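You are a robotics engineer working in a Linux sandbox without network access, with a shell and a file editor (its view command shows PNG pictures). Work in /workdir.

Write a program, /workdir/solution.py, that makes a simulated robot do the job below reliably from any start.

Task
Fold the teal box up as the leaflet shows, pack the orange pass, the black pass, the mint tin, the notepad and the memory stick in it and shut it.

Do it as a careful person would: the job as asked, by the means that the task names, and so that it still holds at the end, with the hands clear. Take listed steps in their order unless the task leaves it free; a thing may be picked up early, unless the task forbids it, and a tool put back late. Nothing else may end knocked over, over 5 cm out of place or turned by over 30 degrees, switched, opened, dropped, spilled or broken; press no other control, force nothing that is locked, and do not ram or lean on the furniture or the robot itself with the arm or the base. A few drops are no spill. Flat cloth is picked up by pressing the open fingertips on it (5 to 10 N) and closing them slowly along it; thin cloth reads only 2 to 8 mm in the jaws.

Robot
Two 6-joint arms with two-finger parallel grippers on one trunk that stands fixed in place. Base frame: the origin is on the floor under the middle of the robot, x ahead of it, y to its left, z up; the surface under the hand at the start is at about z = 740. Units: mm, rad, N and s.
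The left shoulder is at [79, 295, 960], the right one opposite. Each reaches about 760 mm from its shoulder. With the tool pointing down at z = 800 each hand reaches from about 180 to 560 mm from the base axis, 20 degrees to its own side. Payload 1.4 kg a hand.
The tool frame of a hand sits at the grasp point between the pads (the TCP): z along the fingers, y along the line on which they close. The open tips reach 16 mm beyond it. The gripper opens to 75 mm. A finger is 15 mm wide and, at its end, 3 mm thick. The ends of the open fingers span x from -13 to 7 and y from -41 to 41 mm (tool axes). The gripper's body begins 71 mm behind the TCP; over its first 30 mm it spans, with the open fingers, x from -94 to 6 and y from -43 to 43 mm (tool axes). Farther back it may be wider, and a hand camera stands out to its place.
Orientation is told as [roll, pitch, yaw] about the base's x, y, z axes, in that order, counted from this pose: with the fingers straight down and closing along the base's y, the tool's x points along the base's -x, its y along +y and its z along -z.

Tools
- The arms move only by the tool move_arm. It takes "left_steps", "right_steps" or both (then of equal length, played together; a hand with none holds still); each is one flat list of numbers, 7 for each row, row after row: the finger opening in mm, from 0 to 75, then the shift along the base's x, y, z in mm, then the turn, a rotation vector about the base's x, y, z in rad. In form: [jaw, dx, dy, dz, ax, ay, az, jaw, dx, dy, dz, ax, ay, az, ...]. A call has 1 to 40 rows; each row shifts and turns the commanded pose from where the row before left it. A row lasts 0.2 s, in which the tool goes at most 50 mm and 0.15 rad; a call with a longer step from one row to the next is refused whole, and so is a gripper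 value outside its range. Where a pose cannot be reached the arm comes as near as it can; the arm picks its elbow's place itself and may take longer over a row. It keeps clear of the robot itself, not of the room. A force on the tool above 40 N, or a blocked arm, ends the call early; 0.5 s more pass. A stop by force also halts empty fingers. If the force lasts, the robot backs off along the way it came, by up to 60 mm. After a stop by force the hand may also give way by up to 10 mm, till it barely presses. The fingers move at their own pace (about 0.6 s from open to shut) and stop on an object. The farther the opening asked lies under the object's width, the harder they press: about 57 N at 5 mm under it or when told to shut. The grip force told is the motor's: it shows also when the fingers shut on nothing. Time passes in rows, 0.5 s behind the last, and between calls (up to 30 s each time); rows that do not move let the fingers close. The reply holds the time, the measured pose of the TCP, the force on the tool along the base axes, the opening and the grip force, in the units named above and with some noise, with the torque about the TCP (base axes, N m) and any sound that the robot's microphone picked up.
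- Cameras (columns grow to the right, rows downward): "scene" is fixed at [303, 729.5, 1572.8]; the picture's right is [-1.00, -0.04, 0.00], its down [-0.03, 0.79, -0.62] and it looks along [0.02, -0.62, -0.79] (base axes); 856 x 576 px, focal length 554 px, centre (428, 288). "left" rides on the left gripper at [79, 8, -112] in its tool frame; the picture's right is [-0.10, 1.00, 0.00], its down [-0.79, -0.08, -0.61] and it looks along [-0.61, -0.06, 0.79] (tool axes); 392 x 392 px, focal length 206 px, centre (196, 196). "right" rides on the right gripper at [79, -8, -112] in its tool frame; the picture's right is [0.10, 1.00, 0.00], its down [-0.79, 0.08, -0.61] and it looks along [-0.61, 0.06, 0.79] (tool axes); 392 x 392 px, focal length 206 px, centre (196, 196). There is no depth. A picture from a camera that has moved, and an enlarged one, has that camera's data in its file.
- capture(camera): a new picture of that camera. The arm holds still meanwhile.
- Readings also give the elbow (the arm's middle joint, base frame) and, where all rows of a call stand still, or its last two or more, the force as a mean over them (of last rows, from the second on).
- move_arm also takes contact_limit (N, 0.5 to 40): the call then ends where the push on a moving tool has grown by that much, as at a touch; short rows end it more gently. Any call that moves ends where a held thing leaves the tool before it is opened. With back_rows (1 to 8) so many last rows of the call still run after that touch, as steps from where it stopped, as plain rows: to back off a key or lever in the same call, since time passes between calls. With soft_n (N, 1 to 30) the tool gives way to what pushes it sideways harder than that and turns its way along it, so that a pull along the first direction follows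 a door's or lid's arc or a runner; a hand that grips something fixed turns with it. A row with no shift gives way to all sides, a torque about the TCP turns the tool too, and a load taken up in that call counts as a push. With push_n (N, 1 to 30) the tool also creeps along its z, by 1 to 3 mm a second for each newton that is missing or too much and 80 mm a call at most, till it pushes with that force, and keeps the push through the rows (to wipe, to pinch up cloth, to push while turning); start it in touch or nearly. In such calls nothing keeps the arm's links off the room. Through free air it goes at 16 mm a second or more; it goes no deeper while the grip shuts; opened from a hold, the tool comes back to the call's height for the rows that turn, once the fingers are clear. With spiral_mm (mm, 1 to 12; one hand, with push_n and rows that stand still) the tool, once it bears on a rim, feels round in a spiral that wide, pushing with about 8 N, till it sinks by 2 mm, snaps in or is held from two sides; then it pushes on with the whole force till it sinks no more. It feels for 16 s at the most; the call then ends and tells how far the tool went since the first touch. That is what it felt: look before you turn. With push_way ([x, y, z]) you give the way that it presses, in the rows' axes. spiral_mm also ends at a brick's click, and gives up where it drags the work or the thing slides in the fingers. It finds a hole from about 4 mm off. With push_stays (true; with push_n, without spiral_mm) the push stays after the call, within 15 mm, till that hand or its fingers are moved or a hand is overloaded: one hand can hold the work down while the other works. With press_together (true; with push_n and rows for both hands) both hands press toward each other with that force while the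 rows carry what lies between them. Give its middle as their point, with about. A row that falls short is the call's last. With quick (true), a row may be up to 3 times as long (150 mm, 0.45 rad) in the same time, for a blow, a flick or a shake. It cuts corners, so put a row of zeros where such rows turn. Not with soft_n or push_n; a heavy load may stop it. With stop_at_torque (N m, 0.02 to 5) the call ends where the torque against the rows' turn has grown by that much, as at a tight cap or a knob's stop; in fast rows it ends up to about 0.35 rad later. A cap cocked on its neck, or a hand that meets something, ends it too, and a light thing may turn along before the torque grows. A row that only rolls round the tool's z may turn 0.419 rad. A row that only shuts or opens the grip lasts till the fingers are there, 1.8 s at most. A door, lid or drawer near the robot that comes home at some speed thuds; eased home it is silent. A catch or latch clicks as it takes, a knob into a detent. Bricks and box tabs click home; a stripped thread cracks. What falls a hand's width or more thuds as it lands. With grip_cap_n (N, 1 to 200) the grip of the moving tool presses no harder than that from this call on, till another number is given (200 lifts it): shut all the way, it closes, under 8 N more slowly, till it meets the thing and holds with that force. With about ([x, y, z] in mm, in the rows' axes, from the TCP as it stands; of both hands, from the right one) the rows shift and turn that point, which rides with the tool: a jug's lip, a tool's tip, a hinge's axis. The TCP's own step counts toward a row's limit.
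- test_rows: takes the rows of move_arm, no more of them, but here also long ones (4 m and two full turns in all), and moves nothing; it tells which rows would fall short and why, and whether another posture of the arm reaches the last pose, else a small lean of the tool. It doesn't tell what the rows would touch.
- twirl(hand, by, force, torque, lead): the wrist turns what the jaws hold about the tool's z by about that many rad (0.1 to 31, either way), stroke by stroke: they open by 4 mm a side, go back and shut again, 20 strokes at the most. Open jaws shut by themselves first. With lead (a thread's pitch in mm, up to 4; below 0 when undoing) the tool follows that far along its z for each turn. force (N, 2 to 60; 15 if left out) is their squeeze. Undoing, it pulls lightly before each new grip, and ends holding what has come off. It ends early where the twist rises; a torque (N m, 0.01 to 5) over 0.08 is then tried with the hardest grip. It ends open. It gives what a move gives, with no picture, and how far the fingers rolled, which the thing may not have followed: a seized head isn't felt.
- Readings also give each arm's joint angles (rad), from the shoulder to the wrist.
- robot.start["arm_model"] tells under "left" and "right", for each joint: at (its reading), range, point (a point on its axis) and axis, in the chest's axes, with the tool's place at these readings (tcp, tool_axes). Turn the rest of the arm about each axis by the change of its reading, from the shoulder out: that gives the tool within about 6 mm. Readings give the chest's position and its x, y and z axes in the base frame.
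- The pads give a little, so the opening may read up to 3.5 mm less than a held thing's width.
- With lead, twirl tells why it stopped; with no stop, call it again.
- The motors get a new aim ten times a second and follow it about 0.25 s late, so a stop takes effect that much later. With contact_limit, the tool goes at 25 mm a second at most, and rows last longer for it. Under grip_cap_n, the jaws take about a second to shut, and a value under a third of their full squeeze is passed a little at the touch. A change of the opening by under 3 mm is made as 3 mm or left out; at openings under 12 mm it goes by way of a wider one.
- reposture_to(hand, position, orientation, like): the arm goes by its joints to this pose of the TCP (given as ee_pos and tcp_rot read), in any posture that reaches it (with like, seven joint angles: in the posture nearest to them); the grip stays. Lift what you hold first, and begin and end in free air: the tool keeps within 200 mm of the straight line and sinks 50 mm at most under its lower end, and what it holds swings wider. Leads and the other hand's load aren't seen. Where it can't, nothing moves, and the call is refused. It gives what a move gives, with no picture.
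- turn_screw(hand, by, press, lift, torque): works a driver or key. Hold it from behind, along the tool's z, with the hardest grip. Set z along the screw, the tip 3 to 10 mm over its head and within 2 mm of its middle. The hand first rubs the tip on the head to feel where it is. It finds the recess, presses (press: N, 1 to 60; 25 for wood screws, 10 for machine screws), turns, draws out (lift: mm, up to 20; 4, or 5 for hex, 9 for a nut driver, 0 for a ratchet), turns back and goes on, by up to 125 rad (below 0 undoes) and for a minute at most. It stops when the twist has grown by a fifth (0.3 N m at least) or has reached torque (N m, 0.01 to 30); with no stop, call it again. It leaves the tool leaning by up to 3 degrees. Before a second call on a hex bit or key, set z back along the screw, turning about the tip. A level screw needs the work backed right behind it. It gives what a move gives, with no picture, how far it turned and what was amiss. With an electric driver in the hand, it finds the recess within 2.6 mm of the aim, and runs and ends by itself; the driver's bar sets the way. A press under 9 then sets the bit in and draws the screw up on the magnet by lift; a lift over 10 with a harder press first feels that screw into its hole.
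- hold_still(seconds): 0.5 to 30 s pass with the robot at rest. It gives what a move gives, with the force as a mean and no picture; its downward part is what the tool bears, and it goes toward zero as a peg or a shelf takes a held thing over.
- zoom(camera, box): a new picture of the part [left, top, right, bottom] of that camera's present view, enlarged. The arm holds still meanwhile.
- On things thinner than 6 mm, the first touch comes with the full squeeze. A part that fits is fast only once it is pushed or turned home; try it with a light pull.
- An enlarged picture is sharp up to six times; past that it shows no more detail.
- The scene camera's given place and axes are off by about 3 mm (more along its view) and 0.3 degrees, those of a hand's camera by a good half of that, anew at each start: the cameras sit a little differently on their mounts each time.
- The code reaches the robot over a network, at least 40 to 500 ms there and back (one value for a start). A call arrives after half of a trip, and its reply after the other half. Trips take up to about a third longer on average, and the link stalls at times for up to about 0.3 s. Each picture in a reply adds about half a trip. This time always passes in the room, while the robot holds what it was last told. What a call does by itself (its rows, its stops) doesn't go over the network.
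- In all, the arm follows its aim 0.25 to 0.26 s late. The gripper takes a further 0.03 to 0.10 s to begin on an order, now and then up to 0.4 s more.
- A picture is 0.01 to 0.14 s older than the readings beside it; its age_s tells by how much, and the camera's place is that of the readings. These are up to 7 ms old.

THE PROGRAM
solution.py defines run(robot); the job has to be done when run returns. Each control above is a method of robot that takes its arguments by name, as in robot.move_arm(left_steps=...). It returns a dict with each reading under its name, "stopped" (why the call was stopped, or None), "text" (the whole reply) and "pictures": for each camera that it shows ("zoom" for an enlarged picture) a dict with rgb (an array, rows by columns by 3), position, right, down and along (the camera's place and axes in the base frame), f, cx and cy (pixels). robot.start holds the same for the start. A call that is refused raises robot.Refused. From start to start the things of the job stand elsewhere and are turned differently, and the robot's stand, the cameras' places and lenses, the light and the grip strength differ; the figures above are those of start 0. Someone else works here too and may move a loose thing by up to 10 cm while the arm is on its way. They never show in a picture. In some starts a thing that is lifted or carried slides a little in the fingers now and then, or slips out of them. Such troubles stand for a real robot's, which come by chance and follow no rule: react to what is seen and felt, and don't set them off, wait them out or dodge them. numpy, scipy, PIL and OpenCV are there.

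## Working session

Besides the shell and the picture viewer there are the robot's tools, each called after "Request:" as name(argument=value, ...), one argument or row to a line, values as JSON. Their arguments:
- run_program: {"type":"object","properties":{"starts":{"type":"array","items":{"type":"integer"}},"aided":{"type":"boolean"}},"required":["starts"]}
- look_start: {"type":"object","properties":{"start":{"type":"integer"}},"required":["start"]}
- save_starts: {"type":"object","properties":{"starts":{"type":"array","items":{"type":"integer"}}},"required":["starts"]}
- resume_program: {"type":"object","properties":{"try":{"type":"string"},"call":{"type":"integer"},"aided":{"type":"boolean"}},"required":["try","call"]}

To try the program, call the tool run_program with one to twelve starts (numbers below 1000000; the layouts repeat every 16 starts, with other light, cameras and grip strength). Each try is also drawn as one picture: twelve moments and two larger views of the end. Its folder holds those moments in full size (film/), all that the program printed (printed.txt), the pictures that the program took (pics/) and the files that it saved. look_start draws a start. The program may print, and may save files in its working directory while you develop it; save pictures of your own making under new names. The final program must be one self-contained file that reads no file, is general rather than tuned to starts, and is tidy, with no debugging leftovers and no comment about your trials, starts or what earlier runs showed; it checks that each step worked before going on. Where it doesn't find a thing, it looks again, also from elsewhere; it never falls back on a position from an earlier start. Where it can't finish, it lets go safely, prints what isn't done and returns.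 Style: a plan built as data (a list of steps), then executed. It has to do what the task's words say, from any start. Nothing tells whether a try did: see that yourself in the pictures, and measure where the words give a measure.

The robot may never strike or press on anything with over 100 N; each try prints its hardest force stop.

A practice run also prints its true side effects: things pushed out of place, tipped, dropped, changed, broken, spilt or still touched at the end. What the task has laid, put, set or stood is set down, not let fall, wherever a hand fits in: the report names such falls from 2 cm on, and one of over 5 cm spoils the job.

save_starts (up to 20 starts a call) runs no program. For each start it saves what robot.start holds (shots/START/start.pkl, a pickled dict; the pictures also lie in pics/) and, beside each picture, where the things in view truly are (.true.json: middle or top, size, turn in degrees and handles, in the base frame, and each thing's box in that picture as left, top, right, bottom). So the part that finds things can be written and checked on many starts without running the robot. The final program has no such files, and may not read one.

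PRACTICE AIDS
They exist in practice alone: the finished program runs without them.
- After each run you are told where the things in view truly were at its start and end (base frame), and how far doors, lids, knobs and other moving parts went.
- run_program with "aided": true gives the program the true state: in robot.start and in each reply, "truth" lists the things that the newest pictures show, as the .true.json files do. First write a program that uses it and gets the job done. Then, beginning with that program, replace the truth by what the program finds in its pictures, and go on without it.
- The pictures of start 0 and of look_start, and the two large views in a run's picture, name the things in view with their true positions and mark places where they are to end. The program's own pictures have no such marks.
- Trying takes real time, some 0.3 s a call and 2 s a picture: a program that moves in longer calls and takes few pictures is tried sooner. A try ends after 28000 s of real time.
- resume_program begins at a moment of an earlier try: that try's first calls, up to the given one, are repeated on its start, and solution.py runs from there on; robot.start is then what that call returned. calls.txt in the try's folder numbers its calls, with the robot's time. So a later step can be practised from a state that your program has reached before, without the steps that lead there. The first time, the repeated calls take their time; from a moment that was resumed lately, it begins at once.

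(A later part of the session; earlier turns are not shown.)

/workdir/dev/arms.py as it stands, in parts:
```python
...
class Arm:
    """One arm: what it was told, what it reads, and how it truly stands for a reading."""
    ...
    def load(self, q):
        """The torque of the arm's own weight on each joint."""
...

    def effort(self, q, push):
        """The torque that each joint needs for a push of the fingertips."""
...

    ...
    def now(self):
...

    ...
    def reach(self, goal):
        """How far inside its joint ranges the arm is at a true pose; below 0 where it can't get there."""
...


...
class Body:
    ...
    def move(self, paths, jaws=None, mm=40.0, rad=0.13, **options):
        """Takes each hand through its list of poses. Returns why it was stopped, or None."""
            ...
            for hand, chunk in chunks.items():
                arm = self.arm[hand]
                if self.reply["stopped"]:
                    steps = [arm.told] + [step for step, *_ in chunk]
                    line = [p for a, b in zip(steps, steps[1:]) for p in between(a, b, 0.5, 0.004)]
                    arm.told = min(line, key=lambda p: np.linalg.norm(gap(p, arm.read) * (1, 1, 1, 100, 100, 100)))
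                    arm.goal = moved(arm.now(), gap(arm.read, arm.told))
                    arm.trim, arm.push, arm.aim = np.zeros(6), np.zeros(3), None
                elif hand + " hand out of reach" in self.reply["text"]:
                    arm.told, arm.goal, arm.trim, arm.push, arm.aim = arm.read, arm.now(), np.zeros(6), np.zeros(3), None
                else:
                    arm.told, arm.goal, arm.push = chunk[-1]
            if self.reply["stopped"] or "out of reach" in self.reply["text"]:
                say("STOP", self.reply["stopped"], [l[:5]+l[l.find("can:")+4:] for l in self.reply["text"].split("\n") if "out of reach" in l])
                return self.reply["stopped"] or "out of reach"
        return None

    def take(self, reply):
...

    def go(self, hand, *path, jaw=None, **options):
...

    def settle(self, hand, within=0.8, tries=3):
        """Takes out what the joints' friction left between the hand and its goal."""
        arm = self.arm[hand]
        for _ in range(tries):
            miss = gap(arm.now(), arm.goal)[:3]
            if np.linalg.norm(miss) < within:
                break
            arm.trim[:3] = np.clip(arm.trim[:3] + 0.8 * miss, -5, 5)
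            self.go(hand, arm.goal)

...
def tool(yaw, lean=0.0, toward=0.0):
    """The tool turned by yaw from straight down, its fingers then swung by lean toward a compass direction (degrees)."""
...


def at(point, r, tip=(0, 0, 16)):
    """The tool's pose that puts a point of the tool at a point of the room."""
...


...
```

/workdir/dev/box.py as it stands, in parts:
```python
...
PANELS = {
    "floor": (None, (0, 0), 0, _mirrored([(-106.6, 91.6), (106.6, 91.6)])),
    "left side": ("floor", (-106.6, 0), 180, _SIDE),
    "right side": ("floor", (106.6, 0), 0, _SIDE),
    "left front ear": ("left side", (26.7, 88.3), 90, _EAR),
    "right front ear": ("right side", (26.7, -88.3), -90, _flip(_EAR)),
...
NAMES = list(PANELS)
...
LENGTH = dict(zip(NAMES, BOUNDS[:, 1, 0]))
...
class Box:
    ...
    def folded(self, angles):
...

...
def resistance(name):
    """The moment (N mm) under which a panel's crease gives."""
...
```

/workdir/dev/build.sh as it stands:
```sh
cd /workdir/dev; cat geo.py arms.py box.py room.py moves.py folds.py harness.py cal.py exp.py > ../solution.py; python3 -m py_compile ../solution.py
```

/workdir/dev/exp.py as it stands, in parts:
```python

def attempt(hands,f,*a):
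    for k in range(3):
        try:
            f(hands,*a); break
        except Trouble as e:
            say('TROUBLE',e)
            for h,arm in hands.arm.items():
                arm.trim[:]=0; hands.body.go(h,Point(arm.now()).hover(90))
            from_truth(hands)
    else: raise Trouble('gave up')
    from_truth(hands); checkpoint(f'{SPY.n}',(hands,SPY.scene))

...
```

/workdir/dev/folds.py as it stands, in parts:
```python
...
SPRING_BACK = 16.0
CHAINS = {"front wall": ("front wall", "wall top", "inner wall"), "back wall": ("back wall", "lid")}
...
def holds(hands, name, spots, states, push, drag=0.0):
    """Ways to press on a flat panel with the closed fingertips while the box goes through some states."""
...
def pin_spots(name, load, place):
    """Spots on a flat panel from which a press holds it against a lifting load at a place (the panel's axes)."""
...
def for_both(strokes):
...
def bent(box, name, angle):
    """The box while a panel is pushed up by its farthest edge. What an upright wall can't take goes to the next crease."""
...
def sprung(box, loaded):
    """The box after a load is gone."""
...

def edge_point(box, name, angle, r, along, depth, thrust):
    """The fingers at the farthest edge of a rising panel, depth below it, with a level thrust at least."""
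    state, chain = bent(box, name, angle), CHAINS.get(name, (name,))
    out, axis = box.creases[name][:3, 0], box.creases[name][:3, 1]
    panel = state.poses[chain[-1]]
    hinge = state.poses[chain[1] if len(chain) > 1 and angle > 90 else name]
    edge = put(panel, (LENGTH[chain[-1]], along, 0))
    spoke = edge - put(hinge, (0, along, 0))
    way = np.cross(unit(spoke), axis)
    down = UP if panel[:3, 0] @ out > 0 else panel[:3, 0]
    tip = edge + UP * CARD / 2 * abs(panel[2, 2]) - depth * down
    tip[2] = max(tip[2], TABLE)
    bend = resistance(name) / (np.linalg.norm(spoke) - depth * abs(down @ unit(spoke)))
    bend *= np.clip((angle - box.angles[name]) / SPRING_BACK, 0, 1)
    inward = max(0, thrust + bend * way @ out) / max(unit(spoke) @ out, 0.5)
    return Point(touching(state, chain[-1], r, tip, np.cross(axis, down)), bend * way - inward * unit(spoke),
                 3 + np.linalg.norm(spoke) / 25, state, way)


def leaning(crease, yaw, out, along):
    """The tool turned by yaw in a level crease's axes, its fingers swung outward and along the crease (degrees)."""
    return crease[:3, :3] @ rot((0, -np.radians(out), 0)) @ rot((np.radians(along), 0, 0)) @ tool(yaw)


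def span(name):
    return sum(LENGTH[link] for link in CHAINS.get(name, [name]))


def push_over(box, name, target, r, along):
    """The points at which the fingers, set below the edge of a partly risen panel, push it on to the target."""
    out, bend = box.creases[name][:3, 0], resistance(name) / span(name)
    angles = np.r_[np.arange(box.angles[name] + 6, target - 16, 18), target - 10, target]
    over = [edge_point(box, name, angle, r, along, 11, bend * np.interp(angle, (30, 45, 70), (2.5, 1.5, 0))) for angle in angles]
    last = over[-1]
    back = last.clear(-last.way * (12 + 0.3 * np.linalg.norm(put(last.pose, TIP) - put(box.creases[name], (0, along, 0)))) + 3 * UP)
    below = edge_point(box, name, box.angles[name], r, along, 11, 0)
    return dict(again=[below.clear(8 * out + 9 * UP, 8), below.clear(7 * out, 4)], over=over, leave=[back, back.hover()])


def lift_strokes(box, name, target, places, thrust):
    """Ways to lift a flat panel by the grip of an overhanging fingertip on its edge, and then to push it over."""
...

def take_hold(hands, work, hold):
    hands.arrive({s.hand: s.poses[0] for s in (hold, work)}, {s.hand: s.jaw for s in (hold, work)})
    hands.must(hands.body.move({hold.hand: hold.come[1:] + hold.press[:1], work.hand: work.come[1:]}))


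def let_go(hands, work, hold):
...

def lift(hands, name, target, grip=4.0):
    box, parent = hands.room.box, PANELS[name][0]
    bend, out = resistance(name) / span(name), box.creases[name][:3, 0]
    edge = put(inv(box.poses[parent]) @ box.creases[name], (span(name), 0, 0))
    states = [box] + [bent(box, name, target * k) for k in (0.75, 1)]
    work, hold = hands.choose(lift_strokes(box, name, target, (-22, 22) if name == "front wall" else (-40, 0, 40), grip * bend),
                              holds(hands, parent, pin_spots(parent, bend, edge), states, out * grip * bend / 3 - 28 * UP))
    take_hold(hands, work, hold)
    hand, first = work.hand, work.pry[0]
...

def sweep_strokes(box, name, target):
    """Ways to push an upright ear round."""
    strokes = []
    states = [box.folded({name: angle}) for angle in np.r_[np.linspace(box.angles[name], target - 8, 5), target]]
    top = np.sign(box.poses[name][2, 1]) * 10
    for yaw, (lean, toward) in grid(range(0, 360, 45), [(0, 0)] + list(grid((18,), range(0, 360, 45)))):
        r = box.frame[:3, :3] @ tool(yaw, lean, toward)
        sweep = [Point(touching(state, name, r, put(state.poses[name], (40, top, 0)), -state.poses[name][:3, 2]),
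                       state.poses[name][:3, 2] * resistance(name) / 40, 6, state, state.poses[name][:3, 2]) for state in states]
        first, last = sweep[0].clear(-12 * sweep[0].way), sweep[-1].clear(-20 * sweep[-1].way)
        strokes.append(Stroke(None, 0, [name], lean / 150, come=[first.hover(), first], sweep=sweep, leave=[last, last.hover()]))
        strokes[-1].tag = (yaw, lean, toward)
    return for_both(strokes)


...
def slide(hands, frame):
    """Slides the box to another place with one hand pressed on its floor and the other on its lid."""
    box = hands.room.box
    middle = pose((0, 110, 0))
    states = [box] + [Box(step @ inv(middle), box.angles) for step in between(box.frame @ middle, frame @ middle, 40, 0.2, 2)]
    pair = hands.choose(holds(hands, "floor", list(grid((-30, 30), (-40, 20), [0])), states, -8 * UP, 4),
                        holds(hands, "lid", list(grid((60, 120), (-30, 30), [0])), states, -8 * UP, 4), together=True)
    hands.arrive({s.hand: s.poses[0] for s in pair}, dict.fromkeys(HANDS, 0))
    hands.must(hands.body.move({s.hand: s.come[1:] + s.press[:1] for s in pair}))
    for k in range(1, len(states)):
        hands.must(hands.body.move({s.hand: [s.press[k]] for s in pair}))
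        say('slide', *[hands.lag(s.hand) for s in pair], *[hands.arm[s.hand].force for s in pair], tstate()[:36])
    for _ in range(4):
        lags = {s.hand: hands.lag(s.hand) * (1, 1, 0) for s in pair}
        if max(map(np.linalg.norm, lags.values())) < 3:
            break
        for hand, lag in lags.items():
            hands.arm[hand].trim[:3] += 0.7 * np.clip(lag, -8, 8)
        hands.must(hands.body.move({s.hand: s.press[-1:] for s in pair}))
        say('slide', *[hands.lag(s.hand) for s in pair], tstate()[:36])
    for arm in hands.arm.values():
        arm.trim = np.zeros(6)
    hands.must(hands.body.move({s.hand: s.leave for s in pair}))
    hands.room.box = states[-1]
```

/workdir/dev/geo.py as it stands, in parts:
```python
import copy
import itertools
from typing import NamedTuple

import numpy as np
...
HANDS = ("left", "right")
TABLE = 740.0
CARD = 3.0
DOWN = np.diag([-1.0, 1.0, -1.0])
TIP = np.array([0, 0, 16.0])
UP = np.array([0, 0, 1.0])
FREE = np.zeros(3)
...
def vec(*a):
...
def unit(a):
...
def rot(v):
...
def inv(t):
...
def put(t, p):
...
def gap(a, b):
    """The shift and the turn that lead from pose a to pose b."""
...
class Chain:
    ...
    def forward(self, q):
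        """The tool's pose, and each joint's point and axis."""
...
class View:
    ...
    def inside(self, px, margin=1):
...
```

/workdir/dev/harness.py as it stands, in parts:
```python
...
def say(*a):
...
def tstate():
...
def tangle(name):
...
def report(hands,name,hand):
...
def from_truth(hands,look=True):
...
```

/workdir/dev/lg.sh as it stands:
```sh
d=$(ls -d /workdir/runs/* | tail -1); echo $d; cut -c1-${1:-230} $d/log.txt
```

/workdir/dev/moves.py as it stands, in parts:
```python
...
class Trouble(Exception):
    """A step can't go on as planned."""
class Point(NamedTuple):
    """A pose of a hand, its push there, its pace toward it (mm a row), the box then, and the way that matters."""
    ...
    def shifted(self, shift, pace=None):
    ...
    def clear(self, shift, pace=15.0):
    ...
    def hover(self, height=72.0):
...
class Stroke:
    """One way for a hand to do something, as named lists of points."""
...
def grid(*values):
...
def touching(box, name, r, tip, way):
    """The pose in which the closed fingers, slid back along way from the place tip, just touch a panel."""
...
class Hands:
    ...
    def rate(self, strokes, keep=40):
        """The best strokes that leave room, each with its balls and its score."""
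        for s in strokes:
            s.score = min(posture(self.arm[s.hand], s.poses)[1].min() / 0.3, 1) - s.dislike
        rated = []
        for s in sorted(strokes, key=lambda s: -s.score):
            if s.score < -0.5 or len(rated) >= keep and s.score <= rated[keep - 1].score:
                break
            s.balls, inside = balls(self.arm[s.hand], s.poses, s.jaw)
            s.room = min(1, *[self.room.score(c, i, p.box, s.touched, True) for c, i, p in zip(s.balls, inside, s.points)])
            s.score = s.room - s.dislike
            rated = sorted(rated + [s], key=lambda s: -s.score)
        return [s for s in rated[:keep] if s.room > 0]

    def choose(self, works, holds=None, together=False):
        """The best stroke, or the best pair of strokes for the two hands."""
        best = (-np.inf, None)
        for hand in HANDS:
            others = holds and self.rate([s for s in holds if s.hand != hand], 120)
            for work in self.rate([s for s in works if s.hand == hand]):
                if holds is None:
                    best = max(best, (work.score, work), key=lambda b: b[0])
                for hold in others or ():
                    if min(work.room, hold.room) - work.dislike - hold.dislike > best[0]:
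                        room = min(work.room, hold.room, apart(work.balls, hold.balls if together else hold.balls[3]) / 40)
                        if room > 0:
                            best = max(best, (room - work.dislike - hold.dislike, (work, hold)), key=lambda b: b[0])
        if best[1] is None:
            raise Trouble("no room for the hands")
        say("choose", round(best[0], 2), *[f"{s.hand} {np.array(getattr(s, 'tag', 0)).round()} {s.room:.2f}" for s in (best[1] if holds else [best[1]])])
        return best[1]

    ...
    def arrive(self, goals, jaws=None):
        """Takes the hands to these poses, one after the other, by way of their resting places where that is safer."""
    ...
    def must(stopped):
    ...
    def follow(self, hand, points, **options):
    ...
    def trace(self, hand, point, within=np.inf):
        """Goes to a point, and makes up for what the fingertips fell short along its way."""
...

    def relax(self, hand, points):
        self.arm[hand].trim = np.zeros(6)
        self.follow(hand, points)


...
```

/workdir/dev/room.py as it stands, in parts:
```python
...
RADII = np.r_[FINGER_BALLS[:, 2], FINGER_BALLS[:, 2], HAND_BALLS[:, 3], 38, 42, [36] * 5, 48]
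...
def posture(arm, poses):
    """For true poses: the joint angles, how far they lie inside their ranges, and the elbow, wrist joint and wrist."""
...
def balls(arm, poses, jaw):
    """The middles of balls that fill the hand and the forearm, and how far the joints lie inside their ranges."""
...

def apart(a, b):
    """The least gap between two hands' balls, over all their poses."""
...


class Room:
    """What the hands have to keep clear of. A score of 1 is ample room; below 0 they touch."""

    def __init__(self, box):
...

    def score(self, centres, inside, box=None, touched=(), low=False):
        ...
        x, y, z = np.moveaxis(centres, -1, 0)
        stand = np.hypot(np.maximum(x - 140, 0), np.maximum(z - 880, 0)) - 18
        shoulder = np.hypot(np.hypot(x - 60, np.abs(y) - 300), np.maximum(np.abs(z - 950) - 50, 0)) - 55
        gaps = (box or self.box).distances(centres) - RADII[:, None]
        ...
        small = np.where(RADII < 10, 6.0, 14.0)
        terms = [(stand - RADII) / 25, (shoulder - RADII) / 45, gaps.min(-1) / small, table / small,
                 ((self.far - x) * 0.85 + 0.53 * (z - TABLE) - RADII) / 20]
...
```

View /workdir/start0/pics/000_scene.png

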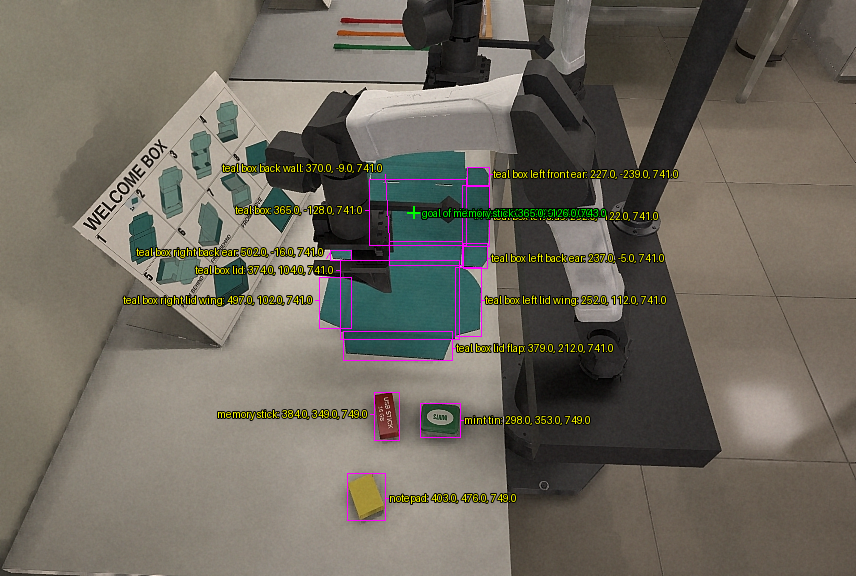

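```bash
cd /workdir/dev; python3 - <<'E'
import re
s=open('room.py').read()
s=s.replace('''def apart(a, b):''','''def ordered(arm, point, jaw):
    """The balls where the controller takes the hand to be: it sees the command, which lies beyond a pushing hand."""
    q = posture(arm, point.pose)[0] - arm.errors[:6]
    return balls(arm, arm.chain.forward(q + arm.effort(q, point.push) / Arm.STIFFNESS)[0], jaw)


def apart(a, b):''')
s=s.replace('''        stand = np.hypot(np.maximum(x - 140, 0), np.maximum(z - 880, 0)) - 18
''','')
s=s.replace('''(stand - RADII) / 25, (shoulder''','''off_stand(centres) / 25, (shoulder''')
s=s.replace('''class Room:''','''def off_stand(centres):
    return np.hypot(np.maximum(centres[..., 0] - 140, 0), np.maximum(centres[..., 2] - 880, 0)) - 18 - RADII


class Room:''')
open('room.py','w').write(s)
s=open('moves.py').read()
s=s.replace('''            s.score = s.room - s.dislike
''','''            if s.room > 0:
                s.ordered, inside = map(np.array, zip(*[ordered(self.arm[s.hand], p, s.jaw) for p in s.points]))
                s.room = min(s.room, inside.min() / 0.1, off_stand(s.ordered).min() / 12)
            s.score = s.room - s.dislike
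''')
s=s.replace('''                        room = min(work.room, hold.room, apart(work.balls, hold.balls if together else hold.balls[3]) / 40)
''','''                        when = slice(None) if together else 3
                        room = min(work.room, hold.room, apart(work.balls, hold.balls[when]) / 40)
                        room = min(room, (apart(work.ordered, hold.ordered[when]) - 15) / 25) if room > 0 else room
''')
s=s.replace('''    def relax(self, hand, points):''','''    def retreat(self):
        """Takes the pushes off and lifts both hands clear, after a step went wrong."""
        for hand, arm in sorted(self.arm.items(), key=lambda item: -item[1].push[2]):
            arm.trim = np.zeros(6)
            self.body.go(hand, Point(arm.goal), Point(arm.goal).hover(110))
        for hand in HANDS:
            self.body.anchor(hand)

    def relax(self, hand, points):''')
open('moves.py','w').write(s)
s=open('arms.py').read()
s=s.replace('''                elif hand + " hand out of reach" in self.reply["text"]:
                    arm.told, arm.goal, arm.trim, arm.push, arm.aim = arm.read, arm.now(), np.zeros(6), np.zeros(3), None
''','''                elif short := re.search(hand + r" hand out of reach.*?row (\\d+)", self.reply["text"]):
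                    arm.told, arm.goal, arm.push = ([(arm.told, arm.goal, arm.push)] + chunk)[int(short[1]) - 1]
''')
s=s.replace('''    def settle(self, hand, within''','''    def anchor(self, hand):
        """Makes sure of the commanded pose, by giving it outright."""
        arm = self.arm[hand]
        told = arm.read
        self.take(self.robot.reposture_to(hand=hand, position=told[:3, 3].tolist(), like=self.reply[hand + "_joint angles"],
                                          orientation=Rotation.from_matrix(told[:3, :3] @ DOWN).as_euler("xyz").tolist()))
        say('anchor', hand, gap(arm.read, told)[:3], self.reply['text'][:0])
        arm.told, arm.goal, arm.trim, arm.push, arm.aim = told, arm.now(), np.zeros(6), FREE, None

    def settle(self, hand, within''')
open('arms.py','w').write(s)
s=open('geo.py').read()
s=s.replace("import itertools\n","import itertools\nimport re\n")
open('geo.py','w').write(s)

s=open('folds.py').read()
a=s.index('def edge_point'); b=s.index('def take_hold')
s=s[:a]+'''def edge_point(box, name, angle, r, along, depth, thrust):
    """The fingers at the farthest edge of a rising panel, depth below it, with a thrust toward the crease."""
    state, chain = bent(box, name, angle), CHAINS.get(name, (name,))
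    out, axis = box.creases[name][:3, 0], box.creases[name][:3, 1]
    panel = state.poses[chain[-1]]
    hinge = state.poses[chain[1] if len(chain) > 1 and angle > 90 else name]
    edge = put(panel, (LENGTH[chain[-1]], along, 0))
    spoke = edge - put(hinge, (0, along, 0))
    way = np.cross(unit(spoke), axis)
    down = UP if panel[:3, 0] @ out > 0 else panel[:3, 0]
    tip = edge + UP * CARD / 2 * abs(panel[2, 2]) - depth * down
    tip[2] = max(tip[2], TABLE)
    bend = resistance(name) / (np.linalg.norm(spoke) - depth * abs(down @ unit(spoke)))
    bend *= np.clip((angle - box.angles[name]) / SPRING_BACK, 0, 1)
    return Point(touching(state, chain[-1], r, tip, np.cross(axis, down)), bend * way - thrust * unit(spoke),
                 3 + np.linalg.norm(spoke) / 25, state, way)


def leaning(crease, yaw, out, along):
    """The tool turned by yaw in a level crease's axes, its fingers swung outward and along the crease (degrees)."""
    return crease[:3, :3] @ rot((0, -np.radians(out), 0)) @ rot((np.radians(along), 0, 0)) @ tool(yaw)


def span(name):
    return sum(LENGTH[link] for link in CHAINS.get(name, [name]))


def push_over(box, name, target, r, along):
    """The points at which the fingers, set below the edge of a partly risen panel, push it on to the target."""
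    out, bend, start = box.creases[name][:3, 0], resistance(name) / span(name), box.angles[name]
    angles = [start + 4] + [a for a in (22, 32, 42, 54, 68, 84, 100) if start + 10 < a < target - 16] + [target - 10, target]
    over = [edge_point(box, name, angle, r, along, 13, np.interp(angle, (32, 68), (3 * bend, 0))) for angle in angles]
    last = over[-1]
    back = last.clear(-last.way * (12 + 0.3 * np.linalg.norm(put(last.pose, TIP) - put(box.creases[name], (0, along, 0)))) + 3 * UP)
    below = edge_point(box, name, start, r, along, 13, 0)
    return dict(again=[below.clear(10 * out + 9 * UP, 8), below.clear(9 * out, 4)], over=over, leave=[back, back.hover()])


def lift_strokes(box, name, target, places, thrust):
    """Ways to lift a flat panel by the grip of an overhanging fingertip on its edge, and then to push it over."""
    crease, strokes, flat = box.creases[name], [], box.angles[name] < 6
    out = crease[:3, 0]
    for yaw, swing, lean, along in grid((-90, 90), (24,) if box.angles[name] < 45 else (4, 24), (-12, 0, 12), places):
        parts = push_over(box.folded({name: 9}) if flat else box, name, target, leaning(crease, yaw, swing, lean), along)
        pry = [edge_point(box, name, angle, leaning(crease, yaw, 2 + min(angle, 24), lean), along, 3, 0)._replace(push=UP - thrust * out)
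               for angle in (0, 5, 10, 15, 20, 24, 28) if flat]
        first = pry[0].clear(8 * out + 10 * UP) if flat else parts["again"][0]
        strokes.append(Stroke(None, 0, CHAINS.get(name, [name]), abs(lean) / 30 + abs(along) / 1000,
                              come=[first.clear(-18 * out * flat).hover(), first], pry=pry, **parts))
        strokes[-1].tag, strokes[-1].along = (yaw, swing, lean, along), along
    return for_both(strokes)


'''+s[b:]
a=s.index('def lift(hands'); b=s.index('def sweep_strokes')
s=s[:a]+'''def pry(hands, work, name):
    """Lifts a flat panel's edge off the table. Returns how far the edge lay from where it was thought."""
    box, hand, first = hands.room.box, work.hand, work.pry[0]
    out = box.creases[name][:3, 0]
    hands.follow(hand, [first.clear(8 * out, 3), Point(first.clear(8 * out - 2 * UP).pose, -4 * UP, 3)])
    shift = -UP * (hands.lag(hand)[2] + 2)
    hands.follow(hand, [first.shifted(shift)._replace(push=first.push - 5 * UP, pace=4)])
    shift -= out * (hands.lag(hand) @ out)
    say('shift', shift)
    for point in work.pry[1:] + work.pry[-1:] * 4:
        hands.follow(hand, [point.shifted(shift)])
        lag = hands.lag(hand)
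        if lag @ out > 12:
            report(hands, name, hand)
            raise Trouble("the fingertip slipped")
        if point is work.pry[-1] and lag[2] < 1.5:
            break
        hands.arm[hand].trim[2] += np.clip(lag[2] / 2, -2, 2)
    report(hands, name, hand)
    hands.relax(hand, [work.pry[-1].clear(shift - lag[2] * UP + 8 * out, 8)])
    return shift


def lift(hands, name, target, grip=4.0):
    box, parent = hands.room.box, PANELS[name][0]
    bend, out = resistance(name) / span(name), box.creases[name][:3, 0]
    edge = put(inv(box.poses[parent]) @ box.creases[name], (span(name), 0, 0))
    states = [box] + [bent(box, name, target * k) for k in (0.75, 1)]
    work, hold = hands.choose(lift_strokes(box, name, target, (-22, 22) if name == "front wall" else (-40, 0, 40), grip * bend),
                              holds(hands, parent, pin_spots(parent, bend, edge), states, out * grip * bend / 3 - 28 * UP))
    take_hold(hands, work, hold)
    hand, shift = work.hand, pry(hands, work, name) if work.pry else FREE
    hands.follow(hand, [point.shifted(shift) for point in work.again])
    report(hands, name, hand)
    for point in work.over:
        hands.trace(hand, point.shifted(shift), 1 if point is work.over[-1] else np.inf)
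        report(hands, name, hand)
    let_go(hands, work, hold)
    hands.room.box = sprung(box, states[-1])


'''+s[b:]
a=s.index("    for k in range(1, len(states)):"); b=s.index("    hands.must(hands.body.move({s.hand: s.leave")
s=s[:a]+'''    hands.must(hands.body.move({s.hand: s.press[1:] for s in pair}))
'''+s[b:]
open('folds.py','w').write(s)
s=open('exp.py').read()
s=s.replace('''            for h,arm in hands.arm.items():
                arm.trim[:]=0; hands.body.go(h,Point(arm.now()).hover(90))
''','''            hands.retreat()
''')
s=s.replace("    from_truth(hands)\n    attempt(hands,lift,'right side',110)","    from_truth(hands); hands.retreat()\n    attempt(hands,lift,'right side',110)")
open('exp.py','w').write(s)
E
sh build.sh; cat load.py t2.py; grep -h "out of reach" -m2 ../runs/027_start0/calls.txt | head -3; python3 - <<'E'
import pickle
L=pickle.load(open('/workdir/runs/027_start0/calls.pkl','rb'))
for n,name,kw,r in L:
    if n==85: print(r['text'])
E
```

```text
import sys,pickle,types,glob,json,time
import numpy as np
PARTS=open('/workdir/dev/build.sh').read().split('cat ')[1].split(' >')[0].split()
m=types.ModuleType('solmod'); sys.modules['solmod']=m
exec(compile(''.join(open('/workdir/dev/'+p).read() for p in PARTS),'/workdir/solution.py','exec'),m.__dict__)
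m.say=lambda *a: print(*a)
globals().update({k:v for k,v in m.__dict__.items() if not k.startswith('__')})
from tools import sheet
np.set_printoptions(precision=1,suppress=True,linewidth=200)
from load import *
np.set_printoptions(precision=2,suppress=True,linewidth=200)
def data(run,start):
    st=pickle.load(open(f'/workdir/shots/{start}/start.pkl','rb'))
    arms={h:Arm(h,st) for h in HANDS}; told={h:arms[h].read for h in HANDS}; out={h:[] for h in HANDS}
    for n,name,kw,r in pickle.load(open(f'/workdir/runs/{run}/calls.pkl','rb')):
        if name!='move_arm': continue
        if 'out of reach' in r['text'] or r['stopped'] or n>40: break
        for h in HANDS:
            if h+'_steps' in kw:
                a=arms[h]; c=a.chain
                rows=np.array(kw[h+'_steps']).reshape(-1,7); seq=[told[h]]
                for row in rows: seq.append(moved(seq[-1],row[1:]))
                told[h]=seq[-1]
                q=np.array(r[h+'_joint angles'])[c.USED]
                t,p,ax=c.forward(q); rest=inv(t)@reading(r,h)
                qt,_=c.solve(told[h]@inv(rest),q); qp,_=c.solve(seq[max(0,len(seq)-3)]@inv(rest),q)
                out[h].append(np.r_[np.degrees(qt-q),np.degrees(qt-qp),a.load(q)])
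    return {h:np.array(v) for h,v in out.items()}
for run,s in(('007_start0',0),('006_start9',9)):
  D=data(run,s)
  for h in HANDS:
    print(run,h,len(D[h]))
    if len(D[h])<5: continue
    for j in range(6):
        d=D[h]; ok=np.abs(d[:,6+j])>1.2; y=d[ok,j]; sg=np.sign(d[ok,6+j]); L=d[ok,12+j]
        A=np.c_[sg,L,sg*np.abs(L)] if j else np.c_[sg,np.ones(len(sg))]
        x=np.linalg.lstsq(A,y,rcond=None)[0]
        print(j,x,'res',(y-A@x).std().round(2),' '.join(f"{a:+.2f}({'+' if b>0 else '-'}{c:.1f})" for a,b,c in zip(y,sg,L)))
clock: 128.4
left_ee_pos: [276.2, -53.8, 779.6]
left_tcp_rot: [-0.401, -0.024, -1.642]
left_contact_force: [-11.3, 3.9, -0.6]
left_moment: [-0.14, 0.19, 0.04]
left_grip_width: 0.0
left_grip_force: 40.4
left_joint angles: [0.962, 1.14, 0.0, 0.929, 1.316, 1.248, -0.724]
left_elbow: [208.9, 86.9, 1069.9]
left hand out of reach, approached as far as the arm can: row 1 (row 1: the arm would meet the other arm; short by 3.0 mm and 0.0 rad)
right_ee_pos: [437.0, -131.0, 747.4]
right_tcp_rot: [0.564, -0.126, 0.459]
right_contact_force: [4.0, -1.8, 29.1]
right_moment: [0.17, -0.19, 0.02]
right_grip_width: 0.0
right_grip_force: 43.9
right_joint angles: [0.225, 0.993, 0.0, 1.395, 0.777, 0.997, -0.278]
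right_elbow: [294.9, -246.0, 1104.0]
left joints allow a turn about the tool's z of: [1.222, 0.0]
chest position: [-0.6, 0.1, 960.0]
chest axes: [[1.0, 0.0, 0.0005], [0.0, 1.0, -0.0001], [-0.0005, 0.0001, 1.0]]
```

Request:
resume_program(
  try="runs/007_start0",
  call=40,
  aided=true,
)

```text
start 0: the program ran to its end; ended at 217 s after 96 calls; force stops 0; side effects: none; picture: runs/028_start0/film.png
truly, at the start (base frame, mm): teal box middle [365.0, -128.0, 741.0], turned -2.0 degrees; orange pass middle [271.0, -389.0, 748.0], turned -129.0 degrees; teal box inside top [365.0, -126.0, 743.0], turned -2.0 degrees; black pass middle [449.0, -418.0, 748.0], turned 164.0 degrees; mint tin middle [298.0, 353.0, 749.0], turned -4.0 degrees; notepad middle [403.0, 476.0, 749.0], turned -64.0 degrees; memory stick middle [384.0, 349.0, 749.0], turned 103.0 degrees; teal box lid flap middle [379.0, 212.0, 741.0], turned to 0.0 degrees (shut 90.0, open 0.0); teal box lid middle [374.0, 104.0, 741.0], turned to 0.0 degrees (shut 90.0, open 0.0); teal box right lid wing middle [497.0, 102.0, 741.0], turned to 0.0 degrees (shut 90.0, open 0.0); teal box left lid wing middle [252.0, 112.0, 741.0], turned to 0.0 degrees (shut 90.0, open 0.0); teal box left side middle [232.0, -122.0, 741.0], turned to 0.0 degrees (shut 90.0, open 0.0); teal box left back ear middle [237.0, -5.0, 741.0], turned to 0.0 degrees (shut 90.0, open 0.0); teal box back wall middle [370.0, -9.0, 741.0], turned to -0.0 degrees (shut 90.0, open 0.0); teal box left front ear middle [227.0, -239.0, 741.0], turned to -0.0 degrees (shut 90.0, open 0.0); teal box right back ear middle [502.0, -16.0, 741.0], turned to 0.0 degrees (shut 90.0, open 0.0)
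truly, at the end (base frame, mm): teal box middle [421.0, -103.0, 741.0], turned 0.0 degrees; teal box inside top [421.0, -101.0, 743.0], turned 0.0 degrees; black pass middle [449.0, -418.0, 748.0], turned 164.0 degrees; mint tin middle [298.0, 353.0, 749.0], turned -4.0 degrees; notepad middle [403.0, 476.0, 749.0], turned -64.0 degrees; memory stick middle [384.0, 349.0, 749.0], turned 103.0 degrees; teal box left side middle [288.0, -102.0, 747.0], turned to 11.4 degrees (shut 90.0, open 0.0); teal box left back ear middle [289.0, 15.0, 747.0], turned to 0.0 degrees (shut 90.0, open 0.0); teal box left front ear middle [288.0, -220.0, 747.0], turned to 0.0 degrees (shut 90.0, open 0.0); teal box back wall middle [421.0, 16.0, 742.0], turned to 0.1 degrees (shut 90.0, open 0.0); teal box front wall middle [420.0, -221.0, 742.0], turned to 0.0 degrees (shut 90.0, open 0.0); teal box wall top middle [420.0, -251.0, 742.0], turned to -0.0 degrees (shut 90.0, open 0.0); teal box left lid wing middle [299.0, 133.0, 742.0], turned to 0.0 degrees (shut 90.0, open 0.0); teal box lid middle [422.0, 129.0, 742.0], turned to -0.2 degrees (shut 90.0, open 0.0); teal box inner wall middle [420.0, -280.0, 742.0], turned to -0.0 degrees (shut 90.0, open 0.0); teal box right back ear middle [552.0, 14.0, 752.0], turned to 0.0 degrees (shut 90.0, open 0.0)
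truly, parts that move: teal box lid flap turns from 90 (shut) to 0 (open) degrees: 0 at the start, 0 to 0 on the way, 0 at the end; teal box lid turns from 90 (shut) to 0 (open) degrees: 0 at the start, -0.2 to 0 on the way, -0.2 at the end; teal box right lid wing turns from 90 (shut) to 0 (open) degrees: 0 at the start, 0 to 0 on the way, 0 at the end; teal box left lid wing turns from 90 (shut) to 0 (open) degrees: 0 at the start, 0 to 0 on the way, 0 at the end; teal box left side turns from 90 (shut) to 0 (open) degrees: 0 at the start, 0 to 32.5 on the way, 11.4 at the end; teal box left back ear turns from 90 (shut) to 0 (open) degrees: 0 at the start, 0 to 0 on the way, 0 at the end; teal box back wall turns from 90 (shut) to 0 (open) degrees: -0 at the start, -0 to 0.1 on the way, 0.1 at the end; teal box left front ear turns from 90 (shut) to 0 (open) degrees: -0 at the start, -0 to -0 on the way, 0 at the end
EXC
```

```bash
cd /workdir/dev; sh lg.sh 150 | head -90
```

```text
/workdir/runs/028_start0
[41] TRUTH box [365.0, -128.0, 741.0] y-2 t0 Ls0 Lf-0 Rf-0 F-0 T-0 I-0 Lw0 Fl0
[44] anchor left [-0.4  0.2  0.1] 
[45] anchor right [-0.3 -0.1  0.2] 
[45] choose 0.88 right [-90  24   0 -40] 1.00 left [-26.  21. -90.  34. -25.] 1.00
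[45] route 0.1
[50] shift [ 1.5 -0.1  1.3]
[56] Rs=29.6 tip [157. -37.  29.] lag [ 1.  -2.6 -1.6] trim [0. 0. 4.] F [10. -1. -0.]
[58] Rs=9.8 tip [176. -40.  -0.] lag [ 2.7 -0.1  2.8] trim [0. 0. 0.] F [0. 1. 2.]
[59] Rs=10.7 tip [170. -39.   3.] lag [-0.2 -1.5  1.1] trim [-0.  0.  1.] F [12. -1. -0.]
[60] Rs=17.5 tip [169. -38.   9.] lag [-1.1 -1.7  3.2] trim [-1.  0.  3.] F [10. -1. -0.]
[61] Rs=28.4 tip [164. -39.  19.] lag [-0.9 -1.4  1.4] trim [-2.  0.  4.] F [11. -1. -0.]
[62] Rs=39.8 tip [158. -39.  27.] lag [-0.3 -1.2  0.4] trim [-2.  0.  5.] F [10. -1. -1.]
[63] Rs=53.0 tip [149. -39.  35.] lag [ 1.4 -0.9 -0.3] trim [-1.  0.  4.] F [ 5. -1. -1.]
[64] Rs=24.0 tip [126. -41.  37.] lag [14.1  0.6  3. ] trim [ 3. -0.  2.] F [ 2.  0. -0.]
[65] Rs=24.0 tip [106. -42.  30.] lag [20.2  1.2 13.8] trim [ 8. -0.  2.] F [ 5.  3. -2.]
[66] Rs=24.0 tip [ 89. -43.  26.] lag [21.8  1.9 18.5] trim [13. -1.  3.] F [-2. -1. -0.]
[67] Rs=24.0 tip [ 82. -44.  25.] lag [19.   3.7 18.8] trim [13. -1.  3.] F [ 2.  0. -2.]
[70] TRUTH box [365.0, -128.0, 742.0] y-3 t0 Ls0 Rs24 Rf0 Lb0 Rb0 F0 T-0 I-0 B-0
[70] CHECKPOINT 70
[70] choose 1.0 right [-30 -40 -90   0   0] 1.00 left [ 60 -30 -90   0   0] 1.00
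[76] TRUTH box [417.0, -102.0, 742.0] y-3 t0 Ls0 Lf0 Rb0 F0 T0 B-0 Lid0 Rw0 Fl0
[76] CHECKPOINT 76
[76] choose -0.15 right [-90  24   0  40] 0.83 left [ 26.  62.  45.  18. -25.] 1.00
[81] shift [ 0.3 -0.  -0.5]
[84] Ls=0.1 tip [-130.  -33.   14.] lag [-31.3  -5.8   0.3] trim [ 0.  0. -2.] F [-2. -0. -3.]
[84] TROUBLE the fingertip slipped
[87] anchor left [ 0.  -0.1 -0.4] 
[88] anchor right [-0.4  0.1  0.2] 
[89] TRUTH box [420.0, -104.0, 742.0] y-1 t0 Ls0 Rs24 Lf0 Lb0 Rb0 F0 T0 B0 Lid-0
[89] choose 0.01 right [ 90  24 -12  40] 0.53 left [-77.  21.  45.  34. -70.] 1.00
[89] route 0.19
[94] shift [ 0.5 -0.  -0.3]
[100] Ls=9.0 tip [-122.  -36.   27.] lag [-33.9  -3.5  -0.7] trim [ 0.  0. -4.] F [ 0.  1. -3.]
[100] TROUBLE the fingertip slipped
[103] anchor left [0.1 0.1 0.3] 
[104] anchor right [-0.2  0.2  0.1] 
[105] TRUTH box [420.0, -104.0, 742.0] y-1 t0 Ls9 Rs24 Lf0 Lb0 F0 T-0 I-0 B-0 Lw0
[105] choose 0.38 right [90 24  0 40] 0.60 left [-77.  62.  45.  34. -70.] 1.00
[105] route 0.25
[109] Ls=9.0 tip [-179.  -41.    2.] lag [ 2.   0.5 -0.9] trim [0. 0. 0.] F [-1. -0.  1.]
[110] Ls=14.1 tip [-164.  -38.    6.] lag [-4.1 -1.4 -2.6] trim [-1.  0. -3.] F [-11.  -1.   1.]
[111] Ls=22.2 tip [-162.  -39.   12.] lag [-4.  -1.2 -1.6] trim [-2.  0. -5.] F [-8. -0. -0.]
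[112] Ls=27.4 tip [-159.  -39.   17.] lag [-2.6 -1.3  1.9] trim [-1.  0. -5.] F [-4.  2. -3.]
[113] Ls=32.5 tip [-156.  -39.   22.] lag [-0.4 -1.   4.3] trim [ 0. -0. -3.] F [-8.  1. -1.]
[114] Ls=11.4 tip [-119.  -34.   32.] lag [-29.7  -5.4   1. ] trim [-4.  0. -6.] F [ 0.  0. -0.]
[115] Ls=11.4 tip [-121.  -36.   35.] lag [-17.   -4.    3.7] trim [-9.  0. -8.] F [-4. -2.  1.]
[116] Ls=11.4 tip [-110.  -35.   36.] lag [-14.4  -4.8   6. ] trim [-13.   0.  -8.] F [-0. -1. -1.]
[117] Ls=11.4 tip [-98. -36.  34.] lag [-10.5  -3.5   9.4] trim [-18.   0.  -7.] F [-2. -0.  0.]
[118] Ls=11.4 tip [-94. -38.  33.] lag [-4.9 -2.3  9.6] trim [-18.   0.  -7.] F [-2.  0.  1.]
[121] TRUTH box [421.0, -103.0, 741.0] y0 t0 Ls11 Lf0 Lb0 F0 T-0 I-0 B0 Lid-0 Lw0
[121] CHECKPOINT 121
[121] TROUBLE no room for the hands
[124] anchor left [ 0.4  0.3 -0.2] 
[125] anchor right [ 0.3 -0.1 -0.1] 
[126] TRUTH box [421.0, -103.0, 741.0] y0 t0 Ls11 Lf0 Lb0 F0 T-0 I-0 B0 Lid-0 Lw0
[126] TROUBLE no room for the hands
[129] anchor left [ 0.  -0.1  0.3] 
[130] anchor right [-0.1  0.   0.1] 
[131] TRUTH box [421.0, -103.0, 741.0] y0 t0 Ls11 Lf0 Lb0 F0 T-0 I-0 B0 Lid-0 Lw0
[131] TROUBLE no room for the hands
[134] anchor left [0.4 0.1 0.4] 
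[135] anchor right [0.1 0.1 0. ] 
[136] TRUTH box [421.0, -103.0, 741.0] y0 t0 Ls11 Lf0 Lb0 F0 T-0 I-0 B0 Lid-0 Lw0
Traceback (most recent call last):
  File "solution.py", line 1066, in run
    main(robot)
    ~~~~^^^^^^^
  File "solution.py", line 1159, in main
    attempt(hands,sweep,name,108)
    ~~~~~~~^^^^^^^^^^^^^^^^^^^^^^
  File "solution.py", line 1148, in attempt
    else: raise Trouble('gave up')
          ^^^^^^^^^^^^^^^^^^^^^^^^
solmod.Trouble: gave up
```

```bash
cd /workdir/dev
python3 - <<'E'
s=open('folds.py').read()
a=s.index('def sweep_strokes')
s=s[:a]+'''def astride(box, name, grip, swing, width, back=5.0, press=24.0):
    """The open fingers over a panel: one stands on its parent, back from the crease, the other is beyond its edge."""
    yaw, lean, along = grip
    crease = box.creases[name]
    r = leaning(crease, yaw, swing, lean)
    heel = vec(-6 * np.sign(r[2, 0]) * bool(lean), -np.sign(r[:, 1] @ crease[:3, 0]) * (width / 2 + 3), 16)
    return Point(at(put(crease, (-back - 3, along, CARD / 2)), r, heel), -press * UP, 8, box)


def fold_strokes(box, name, target):
    strokes, width = [], LENGTH[name] + 13
    touched = [n for n in NAMES if name in (n, PANELS[n][0])] + [PANELS[name][0]]
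    for grip, swing in grid(grid((-90, 90), (-12, 0, 12), (-40, 0, 40)), (28, 40)):
        first, last = astride(box, name, grip, -2, width), astride(box.folded({name: 90}), name, grip, 0, 30, -13)
        turn = [astride(box.folded({name: swing}), name, grip, swing + 3, width - 8), astride(box.folded({name: target}), name, grip, target - 90, 3)]
        strokes.append(Stroke(None, width, touched, abs(grip[1]) / 30 + abs(grip[2]) / 1000 + (40 - swing) / 40,
                              come=[first.hover(), first.clear(9 * UP), first.clear(FREE, 3), first], turn=turn, leave=[last.hover(80)]))
        strokes[-1].grip, strokes[-1].swing, strokes[-1].tag = grip, swing, (*grip, swing)
    return for_both(strokes)


def fold(hands, name, target, squeeze=16):
    box = hands.room.box
    work = hands.choose(fold_strokes(box, name, target))
    hand, arm = work.hand, hands.arm[work.hand]
    place = lambda swing, width, **more: astride(box, name, work.grip, swing, width, **more)
    def rep(what):
        t = inv(box.creases[name]) @ arm.now()
        s = np.sign(t[0, 1])
        say(what, tangle(name), 'w', arm.width, 'a', np.degrees(np.arctan2(t[0, 2], -t[2, 2])).round(1), 'in', put(t, (0, -s * arm.width / 2, 16)),
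            'out', put(t, (0, s * arm.width / 2, 16)), 'F', arm.force.round(), tstate()[:34])
    hands.arrive({hand: work.poses[0]}, {hand: work.jaw})
    hands.follow(hand, work.come[1:])
    rep('down')
    for k in range(5):
        hands.follow(hand, [place(-2, arm.width - 8)] * 5, jaw=0, grip_cap_n=squeeze)
        rep('grip')
        if arm.width < 12:
            break
        width = arm.width
        for swing in (10, 25, work.swing + 3):
            hands.follow(hand, [place(swing - 5, width), place(swing, width)])
            rep('turn')
        hands.follow(hand, [place(swing, width + 8)] * 2 + [place(a, width + 8) for a in (30, 20, 10, -2)], jaw=width + 8)
        rep('back')
    hands.follow(hand, [place(0, 3, back=1.5, press=5)])
    rep('pinch')
    hands.follow(hand, [place(a, 3, back=1.5, press=5) for a in (10, target - 90)])
    rep('over')
    last = place(0, 30, back=15).clear(6 * UP)
    hands.follow(hand, [place(5, 3, back=1.5, press=2)])
    rep('ease')
    hands.follow(hand, [last, last, last.hover(80)], jaw=30)
    rep('left')
    hands.room.box = sprung(box, box.folded({name: target}))


'''+s[a:]
open('folds.py','w').write(s)
s=open('exp.py').read()
a=s.index("    from_truth(hands); hands.retreat()")
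s=s[:a]+'''    from_truth(hands)
    attempt(hands,fold,'right side',112)
    attempt(hands,fold,'left side',112)
'''
open('exp.py','w').write(s)
E
sh build.sh; python3 - <<'E'
import pickle,numpy as np
st=pickle.load(open('/workdir/shots/0/start.pkl','rb'))
print(np.round(st['arm_model']['left']['range'],2).tolist())
E
```

```text
[[-2.58, 3.02], [-1.54, 2.06], [0.0, 0.0], [0.03, 3.05], [-1.54, 1.54], [0.03, 3.11], [-2.06, 2.06]]
```

Request:
resume_program(
  try="runs/007_start0",
  call=40,
  aided=true,
)

```text
start 0: the program ran to its end; ended at 121 s after 48 calls; force stops 0; side effects: none; picture: runs/029_start0/film.png
truly, at the start (base frame, mm): teal box middle [365.0, -128.0, 741.0], turned -2.0 degrees; orange pass middle [271.0, -389.0, 748.0], turned -129.0 degrees; teal box inside top [365.0, -126.0, 743.0], turned -2.0 degrees; black pass middle [449.0, -418.0, 748.0], turned 164.0 degrees; mint tin middle [298.0, 353.0, 749.0], turned -4.0 degrees; notepad middle [403.0, 476.0, 749.0], turned -64.0 degrees; memory stick middle [384.0, 349.0, 749.0], turned 103.0 degrees; teal box lid flap middle [379.0, 212.0, 741.0], turned to 0.0 degrees (shut 90.0, open 0.0); teal box lid middle [374.0, 104.0, 741.0], turned to 0.0 degrees (shut 90.0, open 0.0); teal box right lid wing middle [497.0, 102.0, 741.0], turned to 0.0 degrees (shut 90.0, open 0.0); teal box left lid wing middle [252.0, 112.0, 741.0], turned to 0.0 degrees (shut 90.0, open 0.0); teal box left side middle [232.0, -122.0, 741.0], turned to 0.0 degrees (shut 90.0, open 0.0); teal box left back ear middle [237.0, -5.0, 741.0], turned to 0.0 degrees (shut 90.0, open 0.0); teal box back wall middle [370.0, -9.0, 741.0], turned to -0.0 degrees (shut 90.0, open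 0.0); teal box left front ear middle [227.0, -239.0, 741.0], turned to -0.0 degrees (shut 90.0, open 0.0); teal box right back ear middle [502.0, -16.0, 741.0], turned to 0.0 degrees (shut 90.0, open 0.0)
truly, at the end (base frame, mm): teal box middle [346.0, -123.0, 742.0], turned -5.0 degrees; orange pass middle [271.0, -389.0, 748.0], turned -129.0 degrees; teal box inside top [347.0, -121.0, 743.0], turned -5.0 degrees; black pass middle [449.0, -418.0, 748.0], turned 164.0 degrees; mint tin middle [298.0, 353.0, 749.0], turned -4.0 degrees; notepad middle [403.0, 476.0, 749.0], turned -64.0 degrees; memory stick middle [384.0, 349.0, 749.0], turned 103.0 degrees; teal box right side middle [473.0, -134.0, 759.0], turned to 39.7 degrees (shut 90.0, open 0.0); teal box right front ear middle [462.0, -251.0, 758.0], turned to -0.0 degrees (shut 90.0, open 0.0); teal box right back ear middle [484.0, -17.0, 758.0], turned to 0.0 degrees (shut 90.0, open 0.0); teal box front wall middle [335.0, -240.0, 742.0], turned to -0.0 degrees (shut 90.0, open 0.0); teal box wall top middle [333.0, -270.0, 741.0], turned to 0.0 degrees (shut 90.0, open 0.0); teal box inner wall middle [330.0, -299.0, 741.0], turned to 0.0 degrees (shut 90.0, open 0.0); teal box back wall middle [357.0, -5.0, 742.0], turned to -0.0 degrees (shut 90.0, open 0.0); teal box left side middle [214.0, -110.0, 742.0], turned to 0.0 degrees (shut 90.0, open 0.0); teal box left front ear middle [203.0, -227.0, 742.0], turned to 0.0 degrees (shut 90.0, open 0.0)
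truly, parts that move: teal box lid flap turns from 90 (shut) to 0 (open) degrees: 0 at the start, 0 to 0 on the way, 0 at the end; teal box lid turns from 90 (shut) to 0 (open) degrees: 0 at the start, 0 to 0 on the way, 0 at the end; teal box right lid wing turns from 90 (shut) to 0 (open) degrees: 0 at the start, 0 to 0 on the way, 0 at the end; teal box left lid wing turns from 90 (shut) to 0 (open) degrees: 0 at the start, 0 to 0 on the way, 0 at the end; teal box left side turns from 90 (shut) to 0 (open) degrees: 0 at the start, 0 to 0 on the way, 0 at the end; teal box left back ear turns from 90 (shut) to 0 (open) degrees: 0 at the start, 0 to 0 on the way, 0 at the end; teal box back wall turns from 90 (shut) to 0 (open) degrees: -0 at the start, -0 to -0 on the way, -0 at the end; teal box left front ear turns from 90 (shut) to 0 (open) degrees: -0 at the start, -0 to -0 on the way, 0 at the end
EXC
```

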